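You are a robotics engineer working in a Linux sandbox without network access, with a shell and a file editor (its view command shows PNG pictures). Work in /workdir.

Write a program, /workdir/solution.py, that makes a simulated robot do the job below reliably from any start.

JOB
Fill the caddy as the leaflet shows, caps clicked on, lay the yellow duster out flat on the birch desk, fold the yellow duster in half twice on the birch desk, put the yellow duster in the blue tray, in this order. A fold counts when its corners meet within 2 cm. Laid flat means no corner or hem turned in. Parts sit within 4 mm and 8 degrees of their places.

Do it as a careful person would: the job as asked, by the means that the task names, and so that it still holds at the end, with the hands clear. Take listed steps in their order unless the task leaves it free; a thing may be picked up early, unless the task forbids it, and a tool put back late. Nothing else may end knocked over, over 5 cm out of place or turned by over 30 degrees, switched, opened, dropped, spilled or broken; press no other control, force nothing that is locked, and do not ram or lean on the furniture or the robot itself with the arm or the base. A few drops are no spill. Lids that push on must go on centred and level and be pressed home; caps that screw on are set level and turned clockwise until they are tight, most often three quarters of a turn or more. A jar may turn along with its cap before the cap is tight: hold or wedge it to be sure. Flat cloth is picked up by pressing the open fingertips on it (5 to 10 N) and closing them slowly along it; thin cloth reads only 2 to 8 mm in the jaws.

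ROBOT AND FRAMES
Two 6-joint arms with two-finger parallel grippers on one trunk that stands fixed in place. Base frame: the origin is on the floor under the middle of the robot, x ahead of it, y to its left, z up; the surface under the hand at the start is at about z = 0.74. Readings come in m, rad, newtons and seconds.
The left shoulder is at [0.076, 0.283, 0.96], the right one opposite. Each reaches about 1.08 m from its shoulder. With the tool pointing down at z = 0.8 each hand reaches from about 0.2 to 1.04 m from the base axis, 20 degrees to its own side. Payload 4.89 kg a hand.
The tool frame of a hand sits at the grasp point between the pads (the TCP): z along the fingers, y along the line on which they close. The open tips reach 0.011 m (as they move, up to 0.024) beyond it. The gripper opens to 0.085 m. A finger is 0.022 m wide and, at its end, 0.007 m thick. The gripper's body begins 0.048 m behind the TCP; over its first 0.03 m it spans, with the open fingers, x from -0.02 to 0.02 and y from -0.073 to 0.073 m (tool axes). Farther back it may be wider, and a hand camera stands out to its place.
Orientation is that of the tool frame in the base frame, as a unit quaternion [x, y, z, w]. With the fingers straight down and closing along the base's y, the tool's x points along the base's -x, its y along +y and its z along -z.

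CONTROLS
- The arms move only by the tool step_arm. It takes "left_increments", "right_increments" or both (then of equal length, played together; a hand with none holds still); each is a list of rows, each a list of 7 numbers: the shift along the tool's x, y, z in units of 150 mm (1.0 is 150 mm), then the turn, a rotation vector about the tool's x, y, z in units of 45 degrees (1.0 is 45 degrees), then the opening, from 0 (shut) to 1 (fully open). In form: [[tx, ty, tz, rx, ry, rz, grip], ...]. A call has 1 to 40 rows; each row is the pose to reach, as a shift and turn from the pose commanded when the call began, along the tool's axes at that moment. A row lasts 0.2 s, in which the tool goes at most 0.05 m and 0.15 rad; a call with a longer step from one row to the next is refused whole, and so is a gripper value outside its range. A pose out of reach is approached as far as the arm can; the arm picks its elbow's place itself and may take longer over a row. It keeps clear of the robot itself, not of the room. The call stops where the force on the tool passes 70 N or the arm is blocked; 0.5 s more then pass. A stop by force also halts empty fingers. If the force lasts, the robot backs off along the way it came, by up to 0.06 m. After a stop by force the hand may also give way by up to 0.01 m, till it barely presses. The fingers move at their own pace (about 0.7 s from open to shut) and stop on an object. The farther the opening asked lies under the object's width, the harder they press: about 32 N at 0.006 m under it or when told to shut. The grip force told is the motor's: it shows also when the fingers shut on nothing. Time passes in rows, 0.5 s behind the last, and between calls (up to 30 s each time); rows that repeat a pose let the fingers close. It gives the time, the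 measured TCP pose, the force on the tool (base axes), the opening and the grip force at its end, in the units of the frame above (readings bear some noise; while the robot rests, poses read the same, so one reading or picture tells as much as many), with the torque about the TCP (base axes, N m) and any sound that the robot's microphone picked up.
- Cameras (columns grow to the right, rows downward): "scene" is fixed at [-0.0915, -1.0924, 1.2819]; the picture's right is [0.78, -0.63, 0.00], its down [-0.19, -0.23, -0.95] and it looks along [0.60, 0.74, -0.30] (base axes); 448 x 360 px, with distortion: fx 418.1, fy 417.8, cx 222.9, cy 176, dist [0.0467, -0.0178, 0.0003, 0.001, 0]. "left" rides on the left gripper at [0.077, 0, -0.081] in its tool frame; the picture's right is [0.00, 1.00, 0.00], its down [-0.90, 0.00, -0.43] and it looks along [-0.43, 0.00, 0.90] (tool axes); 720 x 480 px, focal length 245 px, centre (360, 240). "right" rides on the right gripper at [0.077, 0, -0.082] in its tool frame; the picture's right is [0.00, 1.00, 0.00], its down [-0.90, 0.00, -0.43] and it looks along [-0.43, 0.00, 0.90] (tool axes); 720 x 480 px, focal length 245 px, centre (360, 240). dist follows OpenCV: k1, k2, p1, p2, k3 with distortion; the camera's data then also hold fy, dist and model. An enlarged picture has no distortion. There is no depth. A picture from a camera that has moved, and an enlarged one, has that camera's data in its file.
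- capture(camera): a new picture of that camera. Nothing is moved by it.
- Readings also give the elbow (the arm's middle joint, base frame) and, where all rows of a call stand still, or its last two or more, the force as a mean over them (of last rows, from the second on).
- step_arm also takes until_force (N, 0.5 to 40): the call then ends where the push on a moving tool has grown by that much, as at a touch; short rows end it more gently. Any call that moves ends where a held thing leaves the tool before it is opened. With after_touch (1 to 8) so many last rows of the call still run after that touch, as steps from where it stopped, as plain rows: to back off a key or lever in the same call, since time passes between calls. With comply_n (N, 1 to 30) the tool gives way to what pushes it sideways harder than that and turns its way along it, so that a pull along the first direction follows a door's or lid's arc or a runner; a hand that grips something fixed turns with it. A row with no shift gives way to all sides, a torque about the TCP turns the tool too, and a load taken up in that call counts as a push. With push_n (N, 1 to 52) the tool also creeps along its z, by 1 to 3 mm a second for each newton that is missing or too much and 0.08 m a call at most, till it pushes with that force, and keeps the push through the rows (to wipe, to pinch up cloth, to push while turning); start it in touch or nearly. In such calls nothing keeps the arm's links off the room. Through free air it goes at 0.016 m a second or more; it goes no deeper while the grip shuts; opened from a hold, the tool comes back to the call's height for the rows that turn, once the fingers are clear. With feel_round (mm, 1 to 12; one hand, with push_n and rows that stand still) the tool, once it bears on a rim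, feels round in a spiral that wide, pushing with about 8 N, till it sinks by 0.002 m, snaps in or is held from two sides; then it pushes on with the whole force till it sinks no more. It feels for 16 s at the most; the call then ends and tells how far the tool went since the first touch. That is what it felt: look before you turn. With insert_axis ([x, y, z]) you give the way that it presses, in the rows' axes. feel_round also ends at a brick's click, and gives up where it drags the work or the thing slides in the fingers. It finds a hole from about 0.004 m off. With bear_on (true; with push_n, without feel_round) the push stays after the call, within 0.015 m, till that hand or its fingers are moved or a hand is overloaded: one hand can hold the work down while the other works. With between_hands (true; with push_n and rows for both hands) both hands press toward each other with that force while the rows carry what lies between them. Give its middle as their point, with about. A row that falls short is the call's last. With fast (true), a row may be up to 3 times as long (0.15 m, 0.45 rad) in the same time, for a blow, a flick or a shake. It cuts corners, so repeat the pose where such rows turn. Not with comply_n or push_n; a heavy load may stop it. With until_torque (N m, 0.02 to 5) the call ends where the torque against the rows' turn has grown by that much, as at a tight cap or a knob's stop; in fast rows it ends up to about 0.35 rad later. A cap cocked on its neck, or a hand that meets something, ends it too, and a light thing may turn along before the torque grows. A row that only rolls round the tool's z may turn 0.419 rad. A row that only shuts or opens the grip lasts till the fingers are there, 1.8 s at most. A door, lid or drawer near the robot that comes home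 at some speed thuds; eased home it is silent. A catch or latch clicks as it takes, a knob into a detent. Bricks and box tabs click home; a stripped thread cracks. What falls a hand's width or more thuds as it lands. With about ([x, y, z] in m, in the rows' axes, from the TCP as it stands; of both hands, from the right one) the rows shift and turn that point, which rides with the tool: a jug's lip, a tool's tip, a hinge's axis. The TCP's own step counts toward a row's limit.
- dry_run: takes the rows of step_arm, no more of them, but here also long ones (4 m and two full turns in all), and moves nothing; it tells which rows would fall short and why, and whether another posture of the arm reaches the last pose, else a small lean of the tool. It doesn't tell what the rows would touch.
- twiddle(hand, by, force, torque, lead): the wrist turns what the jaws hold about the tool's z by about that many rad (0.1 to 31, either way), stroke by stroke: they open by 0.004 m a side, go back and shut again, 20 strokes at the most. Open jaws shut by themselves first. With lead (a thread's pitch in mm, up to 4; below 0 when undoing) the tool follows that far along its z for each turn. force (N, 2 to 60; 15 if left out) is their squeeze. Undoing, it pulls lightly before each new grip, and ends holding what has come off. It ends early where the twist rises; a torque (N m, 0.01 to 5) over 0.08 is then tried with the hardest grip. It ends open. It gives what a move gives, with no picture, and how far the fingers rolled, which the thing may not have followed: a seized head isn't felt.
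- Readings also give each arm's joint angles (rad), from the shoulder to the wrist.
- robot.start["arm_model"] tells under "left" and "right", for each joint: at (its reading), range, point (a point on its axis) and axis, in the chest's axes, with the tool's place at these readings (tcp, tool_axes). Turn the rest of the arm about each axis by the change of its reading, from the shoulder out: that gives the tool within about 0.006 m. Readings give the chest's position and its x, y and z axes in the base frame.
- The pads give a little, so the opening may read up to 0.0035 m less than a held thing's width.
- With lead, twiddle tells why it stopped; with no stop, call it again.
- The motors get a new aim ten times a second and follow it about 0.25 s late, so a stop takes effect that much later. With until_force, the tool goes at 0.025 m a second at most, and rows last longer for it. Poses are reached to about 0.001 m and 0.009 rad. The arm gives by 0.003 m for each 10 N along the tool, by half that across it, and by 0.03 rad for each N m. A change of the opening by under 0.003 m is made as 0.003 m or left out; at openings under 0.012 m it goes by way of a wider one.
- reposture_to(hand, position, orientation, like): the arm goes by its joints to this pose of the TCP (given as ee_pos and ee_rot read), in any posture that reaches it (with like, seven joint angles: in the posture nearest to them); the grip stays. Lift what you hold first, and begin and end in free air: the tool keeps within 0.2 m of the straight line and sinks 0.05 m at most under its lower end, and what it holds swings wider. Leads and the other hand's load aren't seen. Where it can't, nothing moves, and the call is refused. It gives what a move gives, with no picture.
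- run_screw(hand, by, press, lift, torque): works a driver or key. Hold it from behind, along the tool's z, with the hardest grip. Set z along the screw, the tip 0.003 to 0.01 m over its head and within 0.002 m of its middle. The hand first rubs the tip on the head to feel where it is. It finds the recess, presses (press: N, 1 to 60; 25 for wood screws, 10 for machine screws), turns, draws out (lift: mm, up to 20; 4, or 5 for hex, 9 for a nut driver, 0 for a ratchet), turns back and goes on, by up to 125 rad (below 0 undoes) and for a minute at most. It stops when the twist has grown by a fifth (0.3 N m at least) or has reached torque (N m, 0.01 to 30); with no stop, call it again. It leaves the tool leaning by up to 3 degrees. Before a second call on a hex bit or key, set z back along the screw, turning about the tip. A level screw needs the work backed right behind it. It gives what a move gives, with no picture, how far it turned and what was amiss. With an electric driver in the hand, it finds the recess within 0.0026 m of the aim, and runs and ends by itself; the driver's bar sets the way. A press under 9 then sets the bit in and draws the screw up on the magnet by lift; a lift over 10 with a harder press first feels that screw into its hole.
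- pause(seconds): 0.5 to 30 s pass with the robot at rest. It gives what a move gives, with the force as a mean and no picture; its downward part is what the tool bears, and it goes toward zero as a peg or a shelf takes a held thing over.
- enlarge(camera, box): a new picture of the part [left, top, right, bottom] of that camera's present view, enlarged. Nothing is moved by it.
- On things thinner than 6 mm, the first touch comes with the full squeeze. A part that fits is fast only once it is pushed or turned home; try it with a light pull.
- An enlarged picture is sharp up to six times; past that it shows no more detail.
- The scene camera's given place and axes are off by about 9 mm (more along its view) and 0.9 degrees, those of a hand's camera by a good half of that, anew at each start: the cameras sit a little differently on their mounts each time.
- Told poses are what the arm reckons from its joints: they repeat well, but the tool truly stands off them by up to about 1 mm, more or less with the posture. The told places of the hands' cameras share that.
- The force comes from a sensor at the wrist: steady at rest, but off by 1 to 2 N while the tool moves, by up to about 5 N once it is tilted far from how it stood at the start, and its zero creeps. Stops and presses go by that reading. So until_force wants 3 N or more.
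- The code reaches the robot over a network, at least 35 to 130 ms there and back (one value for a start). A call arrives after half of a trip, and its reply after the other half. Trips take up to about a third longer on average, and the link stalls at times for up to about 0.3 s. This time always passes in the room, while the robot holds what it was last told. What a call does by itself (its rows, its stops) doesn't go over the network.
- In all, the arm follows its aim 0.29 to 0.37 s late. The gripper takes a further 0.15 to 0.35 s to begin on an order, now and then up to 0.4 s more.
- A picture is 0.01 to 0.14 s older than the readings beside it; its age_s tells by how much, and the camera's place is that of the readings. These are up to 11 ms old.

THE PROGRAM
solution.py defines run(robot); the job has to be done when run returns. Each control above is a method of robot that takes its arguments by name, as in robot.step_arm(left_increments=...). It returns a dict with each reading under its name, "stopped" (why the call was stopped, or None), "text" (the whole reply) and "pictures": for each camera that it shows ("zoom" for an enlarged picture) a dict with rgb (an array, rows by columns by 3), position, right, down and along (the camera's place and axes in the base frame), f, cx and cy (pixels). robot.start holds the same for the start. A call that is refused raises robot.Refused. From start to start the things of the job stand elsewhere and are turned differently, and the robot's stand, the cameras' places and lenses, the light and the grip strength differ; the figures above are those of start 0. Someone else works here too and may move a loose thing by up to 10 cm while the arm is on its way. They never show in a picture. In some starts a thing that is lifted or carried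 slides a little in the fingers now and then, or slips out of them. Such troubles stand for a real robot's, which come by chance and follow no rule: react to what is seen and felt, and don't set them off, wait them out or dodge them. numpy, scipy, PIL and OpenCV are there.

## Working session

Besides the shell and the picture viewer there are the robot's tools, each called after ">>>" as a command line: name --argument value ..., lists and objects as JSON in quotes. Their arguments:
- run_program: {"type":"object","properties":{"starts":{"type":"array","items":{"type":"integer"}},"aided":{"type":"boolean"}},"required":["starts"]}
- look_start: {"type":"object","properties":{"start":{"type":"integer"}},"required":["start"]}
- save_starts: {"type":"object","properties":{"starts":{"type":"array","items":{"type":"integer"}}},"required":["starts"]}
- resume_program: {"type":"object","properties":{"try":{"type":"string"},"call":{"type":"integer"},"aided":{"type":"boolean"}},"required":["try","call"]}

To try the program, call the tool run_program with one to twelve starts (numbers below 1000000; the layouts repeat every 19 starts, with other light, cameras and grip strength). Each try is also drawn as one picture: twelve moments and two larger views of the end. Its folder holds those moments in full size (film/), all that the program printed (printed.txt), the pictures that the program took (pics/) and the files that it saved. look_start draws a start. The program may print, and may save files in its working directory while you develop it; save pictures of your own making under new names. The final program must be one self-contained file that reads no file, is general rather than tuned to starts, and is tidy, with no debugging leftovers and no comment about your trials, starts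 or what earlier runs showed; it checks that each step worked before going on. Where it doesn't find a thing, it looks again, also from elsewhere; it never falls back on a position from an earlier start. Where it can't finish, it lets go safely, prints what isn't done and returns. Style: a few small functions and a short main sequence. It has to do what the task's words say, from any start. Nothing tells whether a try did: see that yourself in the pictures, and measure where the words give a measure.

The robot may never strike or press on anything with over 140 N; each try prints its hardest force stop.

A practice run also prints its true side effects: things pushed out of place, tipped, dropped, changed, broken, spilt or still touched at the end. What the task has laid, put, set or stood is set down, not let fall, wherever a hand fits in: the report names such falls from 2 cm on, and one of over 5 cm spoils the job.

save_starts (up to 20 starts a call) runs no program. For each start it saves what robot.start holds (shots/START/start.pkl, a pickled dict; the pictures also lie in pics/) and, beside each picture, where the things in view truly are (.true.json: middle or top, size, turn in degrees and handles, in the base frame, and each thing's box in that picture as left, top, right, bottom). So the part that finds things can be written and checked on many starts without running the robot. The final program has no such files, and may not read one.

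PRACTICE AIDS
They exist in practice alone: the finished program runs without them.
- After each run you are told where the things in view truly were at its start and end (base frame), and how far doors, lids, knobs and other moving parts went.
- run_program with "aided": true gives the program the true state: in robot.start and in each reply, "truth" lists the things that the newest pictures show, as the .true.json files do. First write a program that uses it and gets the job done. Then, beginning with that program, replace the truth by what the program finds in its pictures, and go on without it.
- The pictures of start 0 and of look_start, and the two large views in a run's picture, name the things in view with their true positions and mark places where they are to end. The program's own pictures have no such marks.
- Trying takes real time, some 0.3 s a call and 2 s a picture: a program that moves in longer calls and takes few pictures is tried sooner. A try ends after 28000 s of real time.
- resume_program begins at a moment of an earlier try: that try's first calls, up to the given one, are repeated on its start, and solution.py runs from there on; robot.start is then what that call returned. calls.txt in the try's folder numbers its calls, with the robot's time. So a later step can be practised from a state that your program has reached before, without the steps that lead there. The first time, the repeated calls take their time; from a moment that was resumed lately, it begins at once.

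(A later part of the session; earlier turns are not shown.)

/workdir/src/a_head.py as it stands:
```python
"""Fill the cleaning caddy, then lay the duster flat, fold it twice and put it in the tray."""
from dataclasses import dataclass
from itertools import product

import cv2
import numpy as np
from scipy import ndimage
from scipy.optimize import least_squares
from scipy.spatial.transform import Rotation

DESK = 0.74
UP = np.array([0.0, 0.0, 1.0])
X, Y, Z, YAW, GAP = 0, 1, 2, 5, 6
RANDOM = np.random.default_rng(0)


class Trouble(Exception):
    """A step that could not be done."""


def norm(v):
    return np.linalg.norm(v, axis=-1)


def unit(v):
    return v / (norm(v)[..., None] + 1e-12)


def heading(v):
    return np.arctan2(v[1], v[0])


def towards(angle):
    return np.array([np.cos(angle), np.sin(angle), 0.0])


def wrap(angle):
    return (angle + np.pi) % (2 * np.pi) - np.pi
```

```bash
cd /workdir; ls; wc -l src/*; cat tools/build.sh
```

```text
__pycache__
old
pics
runs
shots
solution.py
src
start0
tools
view
   40 src/a_head.py
   83 src/b_view.py
  311 src/c_models.py
  124 src/d_arms.py
   64 src/dev.py
   59 src/e_survey.py
  286 src/f_caddy.py
  353 src/g_cloth.py
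  189 src/h_fold.py
   11 src/x1.py
   12 src/x2.py
   10 src/x3.py
   13 src/x4.py
   13 src/x5.py
   17 src/x6.py
   28 src/z_main.py
 1613 total
#!/bin/bash
# usage: build.sh main.py
cd /workdir/src; cat a_head.py dev.py b_view.py c_models.py d_arms.py e_survey.py $(ls f_*.py g_*.py h_*.py 2>/dev/null) $1 > ../solution.py; python3 -m py_compile ../solution.py; python3 -m pyflakes ../solution.py 2>/dev/null
```

```bash
cd /workdir; cat src/g_cloth.py
```

```text
# ---------------------------------------------------------------- the duster

SIDE = 0.35
PINCH = 0.04
TOUCH = DESK + 0.026
CELL = 0.005
GRID = np.stack(np.meshgrid(np.arange(0.37, 0.95, CELL), np.arange(-0.5, 0.7, CELL), [DESK], indexing="ij"), -1)[:, :, 0]


@dataclass
class Tip:
    """A point of the duster's outline that juts out, the outline both ways from it, and how much it looks like a corner."""
    place: np.ndarray
    inward: np.ndarray
    angle: float
    ways: tuple
    corner: float

    @property
    def inset(self):
        """How far in it is pinched: a pinch too near a corner leaves it creased."""
        return 0.038 if self.corner > 0.5 else 0.05


@dataclass
class Grip:
    place: np.ndarray
    inward: np.ndarray


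class Lane:
    """The clear strip of desk on which the duster is worked, and what stands beside it."""

    def __init__(self, things):
        self.things, self.blocked = things, np.zeros(GRID.shape[:2], bool)
        self.middle, self.edge, self.room = np.array([0.63, 0.06, DESK]), 0.42, None

    def update(self, view):
        hidden = ndimage.binary_dilation(view.shows("yellow", GRID) > 0, iterations=3)
        self.blocked = ndimage.binary_opening(np.where(hidden, self.blocked, view.shows("birch", GRID) == 0), np.ones((5, 5)))
        self.room = ndimage.distance_transform_edt(~self.blocked) * CELL
        xs, ys = GRID[:, 0, X], GRID[0, :, Y]
        across = ndimage.distance_transform_edt(~self.blocked[(xs > 0.48) & (xs < 0.82)].any(0))
        best = np.argmax(across * (abs(ys - 0.06) < 0.13))
        self.edge = desk_edge(view, ys[best])
        self.middle = np.array([self.edge + 0.205, ys[best], DESK])
        log('lane', r3(self.middle), across[best] * CELL, round(self.edge, 4))  # dev

    def distance(self, points):
        """Whatever is neither bare desk nor duster counts as 3 cm high."""
        cells = (points[:, :2] - GRID[0, 0, :2]).T / CELL
        return np.hypot(ndimage.map_coordinates(self.room, cells, order=1), np.maximum(points[:, Z] - DESK - 0.03, 0))

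    def admits(self, hand, hand_pose):
        return reaches(hand, lifted(hand_pose, 0.84)) and clearance(hand_pose, [self, *self.things]) > 0.005


def desk_edge(view, y):
    """The x at which the picture turns most sharply from the floor to the lighter desk."""
    xs = np.arange(0.37, 0.48, 0.0005)
    points = np.stack(np.meshgrid(xs, y + np.linspace(-0.25, 0.25, 60), [DESK], indexing="ij"), -1).reshape(-1, 3)
    light = view.colours_at(points)[:, 0].reshape(len(xs), -1)
    return xs[ndimage.gaussian_filter1d(light, 3, axis=0, order=1).mean(1).argmax()]


def outline_of(view, colour, z):
    """The outline of the largest patch of this colour, anticlockwise, with a point every 2 mm."""
    mask = cv2.morphologyEx(view.mask(colour).astype(np.uint8), cv2.MORPH_CLOSE, np.ones((5, 5)))
    contours = cv2.findContours(mask, cv2.RETR_EXTERNAL, cv2.CHAIN_APPROX_NONE)[0]
    if not contours:
        return None
    points = view.on_plane(max(contours, key=cv2.contourArea)[:, 0] + 0.5, z)
    points = ndimage.gaussian_filter1d(points, 1.0, axis=0, mode="wrap")[::1 if area(points) > 0 else -1]
    closed = np.vstack([points, points[:1]])
    along = np.r_[0, np.cumsum(norm(np.diff(closed, axis=0)))]
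    return np.transpose([np.interp(np.arange(0, along[-1], 0.002), along, column) for column in closed.T])


def area(outline):
    return cv2.contourArea(outline[:, :2].astype(np.float32), True)


def straight_run(points):
    """How far the points go on nearly straight from the first: the index of the last of them."""
    for count in range(6, len(points) // 2):
        chord = points[count] - points[0]
        if abs(np.cross(unit(chord), points[:count] - points[0])[:, 2]).max() > 0.003 + 0.03 * norm(chord):
            break
    return int(((points[:count] - points[0]) @ unit(points[count * 2 // 3] - points[0])).argmax())


def tips_of(outline):
    ahead, behind = (unit(np.roll(outline, k, 0) - outline) for k in (-14, 14))
    angles = np.arctan2(np.cross(ahead, behind)[:, 2], (ahead * behind).sum(1)) % (2 * np.pi)
    tips = []
    for k in np.flatnonzero((angles == ndimage.minimum_filter1d(angles, 21, mode="wrap")) & (angles < 2.6)):
        ways = np.roll(outline, -k, 0), np.roll(outline, -k - 1, 0)[::-1]
        edges = [way[:straight_run(way) + 1] for way in ways]
        first, second = (unit(edge[min(len(edge) - 1, 25)] - edge[min(len(edge) - 2, 3)]) for edge in edges)
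        angle = np.arccos(first @ second)
        corner = np.exp(-((angle - np.pi / 2) / 0.2) ** 2) * min(1, min(map(len, edges)) / 30)
        tips.append(Tip(outline[k], unit(ahead[k] + behind[k]), angle, ways, corner))
    return tips


def pairs_of(tips):
    """Pairs of grips with their worth: the two ends of a hem, a corner and a point along its edge, a corner and any tip."""
    for tip in tips:
        first = Grip(tip.place + tip.inset * tip.inward, tip.inward)
        for way, sense in zip(tip.ways, (1, -1)):
            edge = way[:straight_run(way) + 1]
            end = min(tips, key=lambda other: norm(other.place - edge[-1]))
            if norm(end.place - edge[-1]) < 0.025:
                edge = edge[:norm(edge - end.place).argmin() + 1]
            length = norm(edge[-1] - edge[0])
            if not 0.2 < length < 0.375:
                edge = way[:np.argmax(norm(way - tip.place) > 0.24) + 1]
            along = unit(edge[-1] - edge[max(0, len(edge) - 30)])
            across = sense * np.cross(UP, along)
            if 0.31 < length < 0.375 and end.angle < 2.0:
                inward = unit(unit(across - along) + end.inward)
                yield 2 * tip.corner + end.corner + (0.5 if length > 0.335 else -0.4), "hem", first, Grip(edge[-1] + end.inset * inward, inward)
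            if len(edge) > 1:
                turned_in = np.clip(min(SIDE - length, length - 0.215), 0, None) * (end.corner > 0.5)
                second = Grip(edge[-1] - (0.025 + turned_in) * along + 0.036 * across, across)
                yield (2 * tip.corner + length, "part", first, second) if 0.2 < length < 0.375 else (1.5 * tip.corner - 0.4 + length, "side", first, second)
        for other in tips:
            if 0.2 < norm(other.place - tip.place) < 0.42:
                diagonal = unit(other.place - tip.place) @ tip.inward > 0.985
                yield 1.5 * tip.corner - 0.35 - 0.5 * diagonal, "any", first, Grip(other.place + other.inset * other.inward, other.inward)


def line_of(poses):
    """The middle of the line between the two hands, its angle from the y axis and its length."""
    between = (poses["left"] - poses["right"])[:2]
    return (poses["left"] + poses["right"])[:3] / 2, wrap(heading(between) - np.pi / 2), norm(between)


def swung(poses, middle, z, slant=0.0, width=None, lean=0.0):
    """The two hands moved as one, so that the line between them has this middle, height and slant."""
    _, old_slant, old_width = line_of(poses)
    half = (width or old_width) / 2 * towards(slant + np.pi / 2)
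    return {hand: pose(np.r_[middle[:2], z] + SIDES[hand] * half, p[YAW] + slant - old_slant, p[GAP], (0, -lean))
            for hand, p in poses.items()}


def apart(poses):
    """The gap between the two hands and their cameras, seen from above."""
    left, right = ([p[:3], p[:3] + 0.065 * attitude(p).apply([1, 0, 0])] for p in poses.values())
    return min(norm((a - b)[:2]) for a in left for b in right) - 0.125


def under_forearm(hand, place, other):
    """Whether a hand at `other` would stand in the way of the arm that reaches to `place`."""
    forward, offset = unit((place - (0.06, 0.42 * SIDES[hand], 0)) * (1, 1, 0)), other - place
    return offset @ forward < 0.08 and -SIDES[hand] * np.cross(forward, offset)[2] < 0.11 + 0.05 * (offset @ forward < -0.05)


def by_hand(*grips):
    return dict(zip(SIDES, sorted(grips, key=lambda grip: -grip.place[Y])))


def poses_at(grip, gap=PINCH):
    """The hand's poses over a grip at which the fingers close along its direction."""
    yaws = (heading(grip.inward) + np.pi / 2) % np.pi + np.pi * np.arange(-2, 2)
    return [pose((*grip.place[:2], TOUCH + 0.003), yaw, gap) for yaw in sorted(yaws, key=abs)]


def hands_for(lane, grips, way):
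    """Poses of the two hands at their grips from which they can go the way; None if there are none."""
    places = [grip.place for grip in grips.values()]
    if under_forearm("left", *places) or under_forearm("right", *places[::-1]):
        return None
    choices = [[p for p in poses_at(grips[hand]) if lane.admits(hand, p)] for hand in SIDES]
    options = [dict(zip(SIDES, pair)) for pair in product(*choices)]
    for poses in sorted(options, key=lambda poses: -min(apart(poses), 0.06)):
        if apart(poses) > 0 and all(lane.admits(hand, step[hand]) for step in way(poses) for hand in SIDES):
            return poses


def together(arms, steps, **options):
    return arms.move(**{hand: [step[hand] for step in steps] for hand in steps[0]}, **options)


def touch_down(arms, poses):
    """Set the fingertips on the cloth. False where something else is in the way."""
    floor = {hand: but(p, z=DESK + fingertip(p[GAP])) for hand, p in poses.items()}
    if not together(arms, [{hand: but(p, z=z) for hand, p in poses.items()} for z in (max(0.8, min(arms.aim[h][Z] for h in poses)), 0.795)]):
        return False
    together(arms, [floor], step=0.005, until_force=7)
    return all(arms.aim[hand][Z] < floor[hand][Z] + 0.024 for hand in poses)


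def work_fingers(arms, shifts, gap, push):
    """Open or close the fingers slowly while their tips press on the cloth, each hand shifting by its shift."""
    start = {hand: arms.aim[hand] for hand in shifts}
    steps = []
    for part in (0, 0, *np.linspace(0, 1, 1 + round(max(abs(p[GAP] - gap) for p in start.values()) / 0.005)), 1):
        gaps = {hand: p[GAP] + (gap - p[GAP]) * part for hand, p in start.items()}
        steps.append({h: but(p, shifts[h] * part + UP * (fingertip(gaps[h]) - fingertip(p[GAP])), gap=gaps[h]) for h, p in start.items()})
    together(arms, steps, push_n=push)


def pinch(arms, poses, inwards, tries=3, push=8):
    """Pinch up a pleat; a hand with an inward direction keeps its inner finger still. True if all hands hold."""
    together(arms, [{hand: but(p, z=0.89) for hand, p in poses.items()}])
    for attempt in range(tries):
        if not touch_down(arms, poses):
            return False
        work_fingers(arms, {hand: inwards[hand] * p[GAP] / 2 for hand, p in poses.items()}, 0.0, push)
        together(arms, [{hand: but(arms.aim[hand], 0.006 * UP) for hand in poses}])
        log('PINCH', attempt, [(h[0], arms.now[h + '_opening'], arms.now[h + '_grasp_force']) for h in poses])  # dev
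        poses = {h: but(p, 0.004 * inwards[h], gap=p[GAP] + 0.01) for h, p in poses.items() if arms.now[h + "_opening"] < 0.0017}
        if not poses:
            return True
    return False


def let_go(arms):
    """Open the hands and lift them off the desk."""
    for attempt in range(3):
        low = {hand: but(p, gap=max(PINCH, p[GAP])) for hand, p in arms.aim.items() if p[Z] < 0.88 or p[GAP] < 0.01}
        if not low or together(arms, [low, {hand: lifted(p, 0.89) for hand, p in low.items()}]):
            return


def look_down(arms, middle):
    let_go(arms)
    together(arms, [{"left": pose((middle[X] - 0.02, middle[Y], 1.14)), "right": pose((0.5, middle[Y] - 0.4, 1.0), gap=PINCH)}])
    return arms.look([144, 0, 576, 288])


def trail_out(arms, lane, outline):
    """Lift the duster by one point and trail it over the desk, so that its lowest corner comes to lie alone."""
    grips = [Grip(tip.place + 0.05 * tip.inward, tip.inward) for tip in RANDOM.permutation(tips_of(outline))]
    options = [(hand, grip, p) for grip in grips for hand in SIDES for p in poses_at(grip) if lane.admits(hand, p)]
    grip = Grip(0.7 * outline.mean(0) + 0.3 * RANDOM.choice(outline), towards(RANDOM.uniform(0, np.pi)))
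    options += [(hand, grip, p) for hand in SIDES for p in poses_at(grip) if reaches(hand, p) and clearance(p, lane.things) > 0.005]
    if not options:
        raise Trouble("the duster lies where no hand can take it")
    hand, grip, start = options[0]
    log('  pair 0 trail', hand, r3(grip.place[:2]))  # dev
    if hand == "right":
        arms.move(left=[pose((0.5, 0.5, 1.1))])
    drawn = towards(0.8 * SIDES[hand])
    if held := pinch(arms, {hand: start}, {hand: grip.inward}):
        top, end, lean = lane.middle - 0.19 * drawn, lane.middle + 0.19 * drawn, 0.6 * np.cross(drawn * (1, -1, 0), UP)
        way = (top, 1.2, lean), (top, 1.2, lean), (top, 1.14, lean), (end - 0.06 * drawn, 0.81, (0, 0)), (end, TOUCH + 0.012, (0, 0))
        arms.move(**{hand: [but(arms.aim[hand], z=0.92)] + [pose((*place[:2], z), 0.0, 0.0, lean) for place, z, lean in way]})
    return drawn if held else None


def spread(arms, lane, first, second, slack):
    """Lift the duster by a corner and a second grip, let it hang free and draw it out with the held hem leading.

    Gives the way it was drawn, or None where the hands can't take it so.
    """
    grips = by_hand(first, second)
    normal = np.cross(grips["left"].place - grips["right"].place, UP)
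    homeward = not slack and (first.inward + second.inward) @ normal > 0
    drawn, lean = towards(np.pi * homeward), 0.75 * homeward

    def way(poses):
        width = min(line_of(poses)[2], 0.32)
        middle = lane.middle + (0, np.sign((first.place - second.place)[Y]) * max(0, 0.275 - width) / 2, 0)
        return [swung(poses, middle + along * drawn, z, 0, width, lean * (z > 1)) for along, z in
                ((-0.195, 1.13), (-0.195, 1.09), (0.06, 0.82), (0.14, TOUCH + 0.024), (0.125, TOUCH + 0.002))]

    if not (poses := hands_for(lane, grips, way)):
        return None
    if not pinch(arms, poses, {hand: grip.inward for hand, grip in grips.items()}):
        return 0 * drawn
    held, top = dict(arms.aim), line_of(way(poses)[0])[0]
    middle, slant, width = line_of(held)
    width = min(width, 0.32)
    together(arms, [swung(held, middle, 0.82, slant, width)] + [
        swung(held, middle + (top - middle) * part, 0.84 + 0.29 * min(1, 1.4 * part), slant * (1 - part), width, lean * part)
        for part in (0.25, 0.5, 0.75, 1, 1, 1)])
    if slack and width < 0.31:
        together(arms, [swung(held, top, 1.13, 0, min(0.32, width + 0.1))], step=0.004, until_force=3)
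        held = swung(held, top, 1.13, 0, line_of(arms.aim)[2] - 0.006)
    log('HANG', homeward, round(width, 3), round(line_of(held)[2], 3), [(arms.now[h + '_opening'], arms.now[h + '_grasp_force']) for h in SIDES])  # dev
    together(arms, way(held)[1:-1])
    together(arms, way(held)[-1:], step=0.004, until_force=8)
    work_fingers(arms, {hand: 0.012 * drawn - 0.023 * towards(heading(grip.inward) - slant) for hand, grip in grips.items()}, 0.046, 5)
    return drawn


def corners_of(outline):
    """Where the sides of a four-sided outline cross: at the near right, far right, far left and near left."""
    rough = cv2.boxPoints(cv2.minAreaRect(outline[:, :2].astype(np.float32)))
    marks = np.sort([norm(outline[:, :2] - corner).argmin() for corner in rough])
    lines = []
    for start, end in zip(marks, np.r_[marks[1:], marks[0] + len(outline)]):
        side = outline[np.linspace(start, end, 41)[3:-3].astype(int) % len(outline), :2]
        normal = np.linalg.svd(side - side.mean(0))[2][1]
        lines.append(np.r_[normal, -normal @ side.mean(0)])
    crossings = np.cross(np.roll(lines, 1, 0), lines)
    corners = np.c_[crossings[:, :2] / (crossings[:, 2:] + 1e-9), np.full(4, DESK)]
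    return np.roll(corners, -corners.sum(1).argmin(), 0)


def is_sheet(outline, length, width, slack):
    """Whether the outline is that of a rectangle, so long and so wide, with its corners out."""
    corners, size = corners_of(outline), 1.011 * np.array([length, width] * 2)
    sides, missing = norm(np.roll(corners, -1, 0) - corners), norm((outline[:, None] - corners)[..., :2]).min(0)
    log('sheet', r3(sides, 4), r3(missing), round(area(outline) / length / width, 3), r3(corners[:, :2]))  # dev
    return abs(sides - size).max() < slack and missing.max() < slack + 0.0025 and abs(area(outline) - size[0] * size[1]) < 1.2 * slack * size.max()


def axis_of(corners):
    return unit(corners[1] - corners[0] + corners[2] - corners[3])


def see_cloth(arms, lane):
    for shift in ((0, 0, 0), (-0.1, 0.2, 0), (-0.1, -0.2, 0)):
        view = look_down(arms, lane.middle + shift)
        lane.update(view)
        outline = outline_of(view, "yellow", DESK + 0.003)
        d = true('yellow duster'); SEEN[0] += 1; snap(view, f'look{SEEN[0]}'); log('LOOK', SEEN[0], 'call', CALLS[0], 't', arms.now['t'], d and (d['lies_open'], d['top_z'], d['own_corners']))  # dev
        if outline is not None:
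            pickle.dump((outline, d, np.clip(view.rgb, 0, 255).astype(np.uint8), view.eye, view.axes, view.f, view.centre), open(f'o{SEEN[0]}.pkl', 'wb'))  # dev
            return outline
    raise Trouble("the duster wasn't found")


def open_out(arms, lane, outline, drawn, stale):
    """One step toward a flat duster, by the most promising grips; the staler the work, the freer the choice."""
    tips = tips_of(outline)
    log('  tips', stale, [(r3(t.place[:2]), round(np.degrees(t.angle)), round(t.corner, 2)) for t in tips])  # dev
    if drawn is not None and tips:
        min(tips, key=lambda tip: tip.place @ drawn).corner += 0.4 * norm(drawn)
        for worth, kind, first, second in sorted(pairs_of(tips), key=lambda pair: (0.3 + 0.4 * stale) * RANDOM.random() - pair[0]):
            if worth > 0.3 and (drawn := spread(arms, lane, first, second, kind in ("side", "any"))) is not None:
                log('  pair', round(worth, 2), kind, r3(first.place[:2]), r3(second.place[:2]))  # dev
                return drawn
    return trail_out(arms, lane, outline)


def lay_flat(arms, lane):
    """Open the duster out till it lies flat and square in the lane. Gives its corners."""
    drawn, widest, stale = None, 0.0, 0
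    for attempt in range(45):
        outline = see_cloth(arms, lane)
        if is_sheet(outline, SIDE, SIDE, np.interp(attempt, (14, 26), (0.008, 0.018))):
            corners, drawn = corners_of(outline), np.zeros(3)
            if norm(corners.mean(0) - lane.middle) < 0.08 and abs(heading(axis_of(corners))) < 0.2:
                return corners
        widest, stale = (area(outline), 0) if area(outline) > 1.1 * widest else (widest, stale + 1)
        if stale > (2 if widest < 0.75 * SIDE ** 2 else 6):
            drawn, widest, stale = None, 0.0, 0
        drawn = open_out(arms, lane, outline, drawn, stale)
    raise Trouble("the duster couldn't be laid flat")
```

```bash
cd /workdir; cat src/h_fold.py src/z_main.py src/x5.py
```

```text
# ---------------------------------------------------------------- folding and stowing

HALF = SIDE / 2
OVERHANG = 0.028
DEPTH = 0.026
BEARING = 1.38


class Rumpled(Exception):
    """The duster has lost its shape and has to be laid out again."""


def see_sheet(arms, lane, length, width):
    """The corners of the folded duster, if it has this size."""
    outline = see_cloth(arms, lane)
    gaps(f'{length} {width}')  # dev
    if not is_sheet(outline, length, width, 0.028):
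        raise Rumpled
    return corners_of(outline)


def sides_of(corners):
    """For each hand the near and the far end of the sheet's side."""
    return {"left": corners[[3, 2]], "right": corners[[0, 1]]}


def shove(arms, start, start_yaw, end, end_yaw, aside=0.0):
    """Press open fingertips on the cloth, the left hand's or with `aside` both hands', and shove and turn it over the desk."""
    def hands_at(place, yaw, heights):
        return {hand: pose(np.r_[place[:2], z] + SIDES[hand] * aside * towards(yaw + np.pi / 2), yaw) for hand, z in heights.items()}

    above = hands_at(start, start_yaw, dict.fromkeys(SIDES if aside else ["left"], 0.89))
    if not together(arms, [above]) or not touch_down(arms, above):
        raise Rumpled
    here = {hand: arms.aim[hand] for hand in above}
    there = hands_at(end, end_yaw, {hand: p[Z] for hand, p in here.items()})
    together(arms, [here, here, there, there], step=0.015, push_n=8)


def turn_right(arms, corners, end):
    shove(arms, corners.mean(0), heading(axis_of(corners)), end, -np.pi / 2)


def tips_at(place, yaw, gap, lean, finger=0.0):
    """The pose at which the fingertips' middle is at the place, or with `finger` the tip of the lower finger."""
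    hand_pose = backed(pose(place, yaw, gap, lean), fingertip(gap))
    across = attitude(hand_pose).apply([0, 1, 0])
    return but(hand_pose, finger * np.sign(across[Z]) * across * gap / 2)


def pointing(hand, tip, bearing, lean, gap=0.0, roll=0.0):
    """A hand leaning toward the bearing (mirrored for the left one), its lower fingertip at `tip`, rolled about its fingers."""
    side = -SIDES[hand]
    return tips_at(tip, side * (bearing - np.pi / 2 - roll), gap, lean * np.cross(towards(side * bearing), UP), 1.0)


def at_edge(arms, lane, length, width, work):
    """Shove the duster till its near end juts over the desk's edge, for the work that takes it by that end."""
    for attempt in range(7):
        corners = see_sheet(arms, lane, length, width)
        along, goal = axis_of(corners), np.array([lane.edge - OVERHANG, lane.middle[Y] - 0.01, DESK])
        near = corners[1:3] - length * along
        log('EDGE', r3(near[:, X] - goal[X]), r3(near[:, Y].mean() - goal[Y]), round(heading(along), 3))  # dev
        if abs(near[:, X] - goal[X]).max() > 0.008 or abs(near[:, Y].mean() - goal[Y]) > 0.025:
            shove(arms, near.mean(0) + 0.06 * along, heading(along), goal + (0.06, 0, 0), 0.0, 0.11 * (width == SIDE))
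        elif work(arms, lane, corners):
            return
    raise Rumpled


def take_overhang(arms, tips):
    """Come from the side and take the corners that jut over the desk's edge by their faces. True if all hands hold."""
    def at(aside, height, gap=0.07):
        return {hand: pointing(hand, tip + (0, SIDES[hand] * aside, height), BEARING, 1.05, gap) for hand, tip in tips.items()}

    if together(arms, [at(0.06, 0.12), at(0.06, 0.04)]) and together(arms, [at(0.06, -0.028), at(0, -0.028), at(0, 0)], step=0.005, until_force=7):
        state(arms, 'under')  # dev
        together(arms, [at(0, 0, gap) for gap in (0.05, 0.035, 0.025, 0.018, 0.012, 0.006, 0, 0)])
        state(arms, 'gripped')  # dev
        if all(0.0007 < arms.now[hand + "_opening"] < 0.014 for hand in tips):
            return True
    opened = {hand: but(arms.aim[hand], gap=0.05) for hand in tips}
    together(arms, [opened, {hand: but(p, (-0.012, SIDES[hand] * 0.06, 0)) for hand, p in opened.items()}], step=0.015)
    return False


def overhanging(lane, hand, near, far):
    """Where a fingertip goes to take the end of this side."""
    along = unit(far - near)
    inside = far - SIDES[hand] * DEPTH * np.cross(UP, along)
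    return inside + along * (lane.edge - 0.014 - inside[X]) / along[X] - 0.001 * UP


def fold_over(arms, lane, corners):
    """Take the overhanging end by its corners and lay it on the far end, the hands rolling over with it."""
    tips, shifts = {}, {}
    for hand, (near, far) in sides_of(corners).items():
        tips[hand], along = overhanging(lane, hand, near, far), unit(far - near)
        shifts[hand] = (2 * (far - tips[hand]) @ along - SIDE - 0.01) * along + 0.014 * UP
    peak, last_lean = (0.15, 0.4) if norm(corners[0] - corners[3]) > 0.25 else (0.157, 0.7)

    def at(part, gap=0.0):
        height, lean = np.interp(part, (0, 0.3, 0.5, 1), (0, 0.115, peak, 0)), np.interp(part, (0, 0.8), (1.05, last_lean))
        return {hand: pointing(hand, tips[hand] + part * shifts[hand] + height * UP, BEARING + 0.25 * part, lean, gap, 2.6 * min(1, 1.15 * part))
                for hand in SIDES}

    if not take_overhang(arms, tips):
        return False
    together(arms, [at(part) for part in np.arange(1, 17) / 16], step=0.03)
    state(arms, 'laid'); side_look(arms, 'laid', lane.middle)  # dev
    opened = at(1.0, 0.02)
    together(arms, [opened, opened, {hand: but(backed(p, 0.025), (0.005, SIDES[hand] * 0.025, 0)) for hand, p in opened.items()}], step=0.01)
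    return True


def see_tray(arms):
    """The tray's middle and turn, and the view that shows it."""
    for x, y in ((0.62, 0.0), (0.52, -0.1), (0.68, 0.05)):
        let_go(arms)
        together(arms, [{"left": pose((x, y, 1.14)), "right": pose((0.3, -0.65, 1.05), gap=PINCH)}])
        view = arms.look([0, 0, 450, 300])
        if (outline := outline_of(view, "blue", DESK + 0.02)) is not None:
            middle, size, angle = cv2.minAreaRect(outline[:, :2].astype(np.float32))
            SEEN[0] += 1; snap(view, f'look{SEEN[0]}'); log('TRAY', r3(middle), r3(size), round(angle, 1))  # dev
            if abs(np.subtract(size, 0.255)).max() < 0.025:
                return np.r_[middle, DESK], np.radians(angle), view
    raise Trouble("the tray wasn't found")


def trailing(tip, bearing, lean, skew=BEARING - np.pi / 4, gap=0.0):
    """The right hand's pose at which the held packet's diagonal leaves the fingertips with this bearing and lean."""
    turn = attitude(pointing("right", tip, bearing, lean)) * Rotation.from_rotvec((0, skew, 0))
    return backed(pose_of(tip, turn, gap), fingertip(gap))


def way_into(tray, diagonal):
    """The poses that draw the hanging packet down along a diagonal of the tray."""
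    along = towards(diagonal)
    end = tray - 0.08 * along + 0.016 * np.cross(UP, along)
    way = (0.27, 0.29, -0.1, 0.6), (0.25, 0.235, -0.1, 0.6), (0.17, 0.15, 0.1, 0.6), (0.06, 0.07, 0.4, 0.6), (0.0, 0.022, 0.5, 0.5)
    return [trailing(end + back * along + height * UP, diagonal, lean, skew) for back, height, lean, skew in way]


def stow(arms, lane, corners):
    """Take the folded duster by its four corners, which lie at the near right, and draw it down into the tray."""
    tray, turn, _ = see_tray(arms)
    diagonals = sorted(wrap(turn + np.pi / 4 + np.pi / 2 * np.arange(4) - 1.4) + 1.4, key=lambda diagonal: abs(diagonal - 1.4))
    diagonal = max(diagonals, key=lambda diagonal: all(reaches("right", p) for p in way_into(tray, diagonal)))
    arms.move(left=[pose((0.5, 0.5, 1.1))])
    tip = overhanging(lane, "right", *sides_of(corners)["right"]) + (0, 0.004, 0)
    if not take_overhang(arms, {"right": tip}):
        return False
    way = way_into(tray, diagonal)
    arms.move(right=[trailing(tip + shift, BEARING - skew, lean, skew) for shift, lean, skew in
                     (((0, 0, 0.03), 1.05, 0), ((0.03, 0.03, 0.12), 0.7, 0.3), ((0.09, 0.09, 0.26), 0.0, 0.6))] + way[:1] + way[:-1], step=0.025)
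    arms.move(right=way[-1:], step=0.01, until_force=8)
    opened = but(arms.aim["right"], gap=0.024)
    arms.move(right=[opened, opened, but(backed(opened, 0.05), -0.015 * towards(diagonal))], step=0.012)
    return True


def check_tray(arms):
    """The duster has to lie folded and wholly inside the tray."""
    tray, turn, view = see_tray(arms)
    outline = outline_of(view, "yellow", DESK + 0.01)
    gaps('tray')  # dev
    if outline is None or not is_sheet(outline, HALF, HALF, 0.025):
        raise Rumpled
    log('INSIDE', abs((outline - tray) @ np.transpose([towards(turn), towards(turn + np.pi / 2)])).max())  # dev
    if abs((outline - tray) @ np.transpose([towards(turn), towards(turn + np.pi / 2)])).max() > 0.125:
        raise Rumpled


def put_duster_away(arms, lane):
    for attempt in range(6):
        try:
            lay_flat(arms, lane)
            at_edge(arms, lane, SIDE, SIDE, fold_over)
            turn_right(arms, see_sheet(arms, lane, HALF, SIDE), lane.middle)
            at_edge(arms, lane, SIDE, HALF, fold_over)
            turn_right(arms, see_sheet(arms, lane, HALF, HALF), (lane.edge + 0.13, lane.middle[Y]))
            at_edge(arms, lane, HALF, HALF, stow)
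            return check_tray(arms)
        except Rumpled:
            print("The duster doesn't lie as it should; it is laid out again.")
            log('RUMPLED')  # dev
    raise Trouble("the duster couldn't be folded and put in the tray")


# ---------------------------------------------------------------- the job

def withdraw(arms):
    """Set down whatever a hand still holds, and lift both hands clear."""
    for hand in SIDES:
        if arms.now[hand + "_grasp_force"] > 5 and arms.now[hand + "_opening"] > 0.001:
            arms.move(**{hand: [but(arms.aim[hand], z=TOUCH, gap=0.0)]}, step=0.005, until_force=5)
            arms.move(**{hand: [but(arms.aim[hand], gap=0.06)] * 2})
    together(arms, [{hand: lifted(p, 0.95) for hand, p in arms.aim.items()}])


def run(robot):
    robot = Counted(robot)  # dev
    arms, undone = Arms(robot), "filling the caddy and putting the duster away"
    try:
        park(arms)
        bench = Bench(meet_caddy(arms), {}, {}, [])
        log('MOUNT', View.mount.tolist(), View.birch.tolist())  # dev
        survey(arms, bench)
        fill_caddy(arms, bench)
        undone = "putting the duster away"
        log('FILLED', CALLS[0], arms.now['t'], r3(bench.caddy.middle), round(bench.caddy.yaw, 3))  # dev
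        put_duster_away(arms, Lane(bench.things()))
        print("Done.")
    except (Trouble, robot.Refused) as trouble:
        print(f"Not done: {undone} ({trouble}).")
        import traceback; log(traceback.format_exc())  # dev
    withdraw(arms)
def run(robot):
    arms = Arms(Counted(robot)); park(arms)
    try:
        things = []
        caddy = meet_caddy(arms); log('MOUNT', View.mount.tolist(), View.birch.tolist())
        for solid in ORDER:
            if t := true(NAMES[solid.name]): things.append(Part(solid, np.array(t['centre']) - UP * solid.length / 2, UP))
        things += [caddy] + [Part(s, np.r_[caddy.at(HOLES[s][0])[:2], FLOOR], UP) for s in HOLES]
        tidy_duster(arms, Lane(things))
    except Trouble as trouble:
        log('TROUBLE', trouble)
    except Exception:
        import traceback; log(traceback.format_exc())
```

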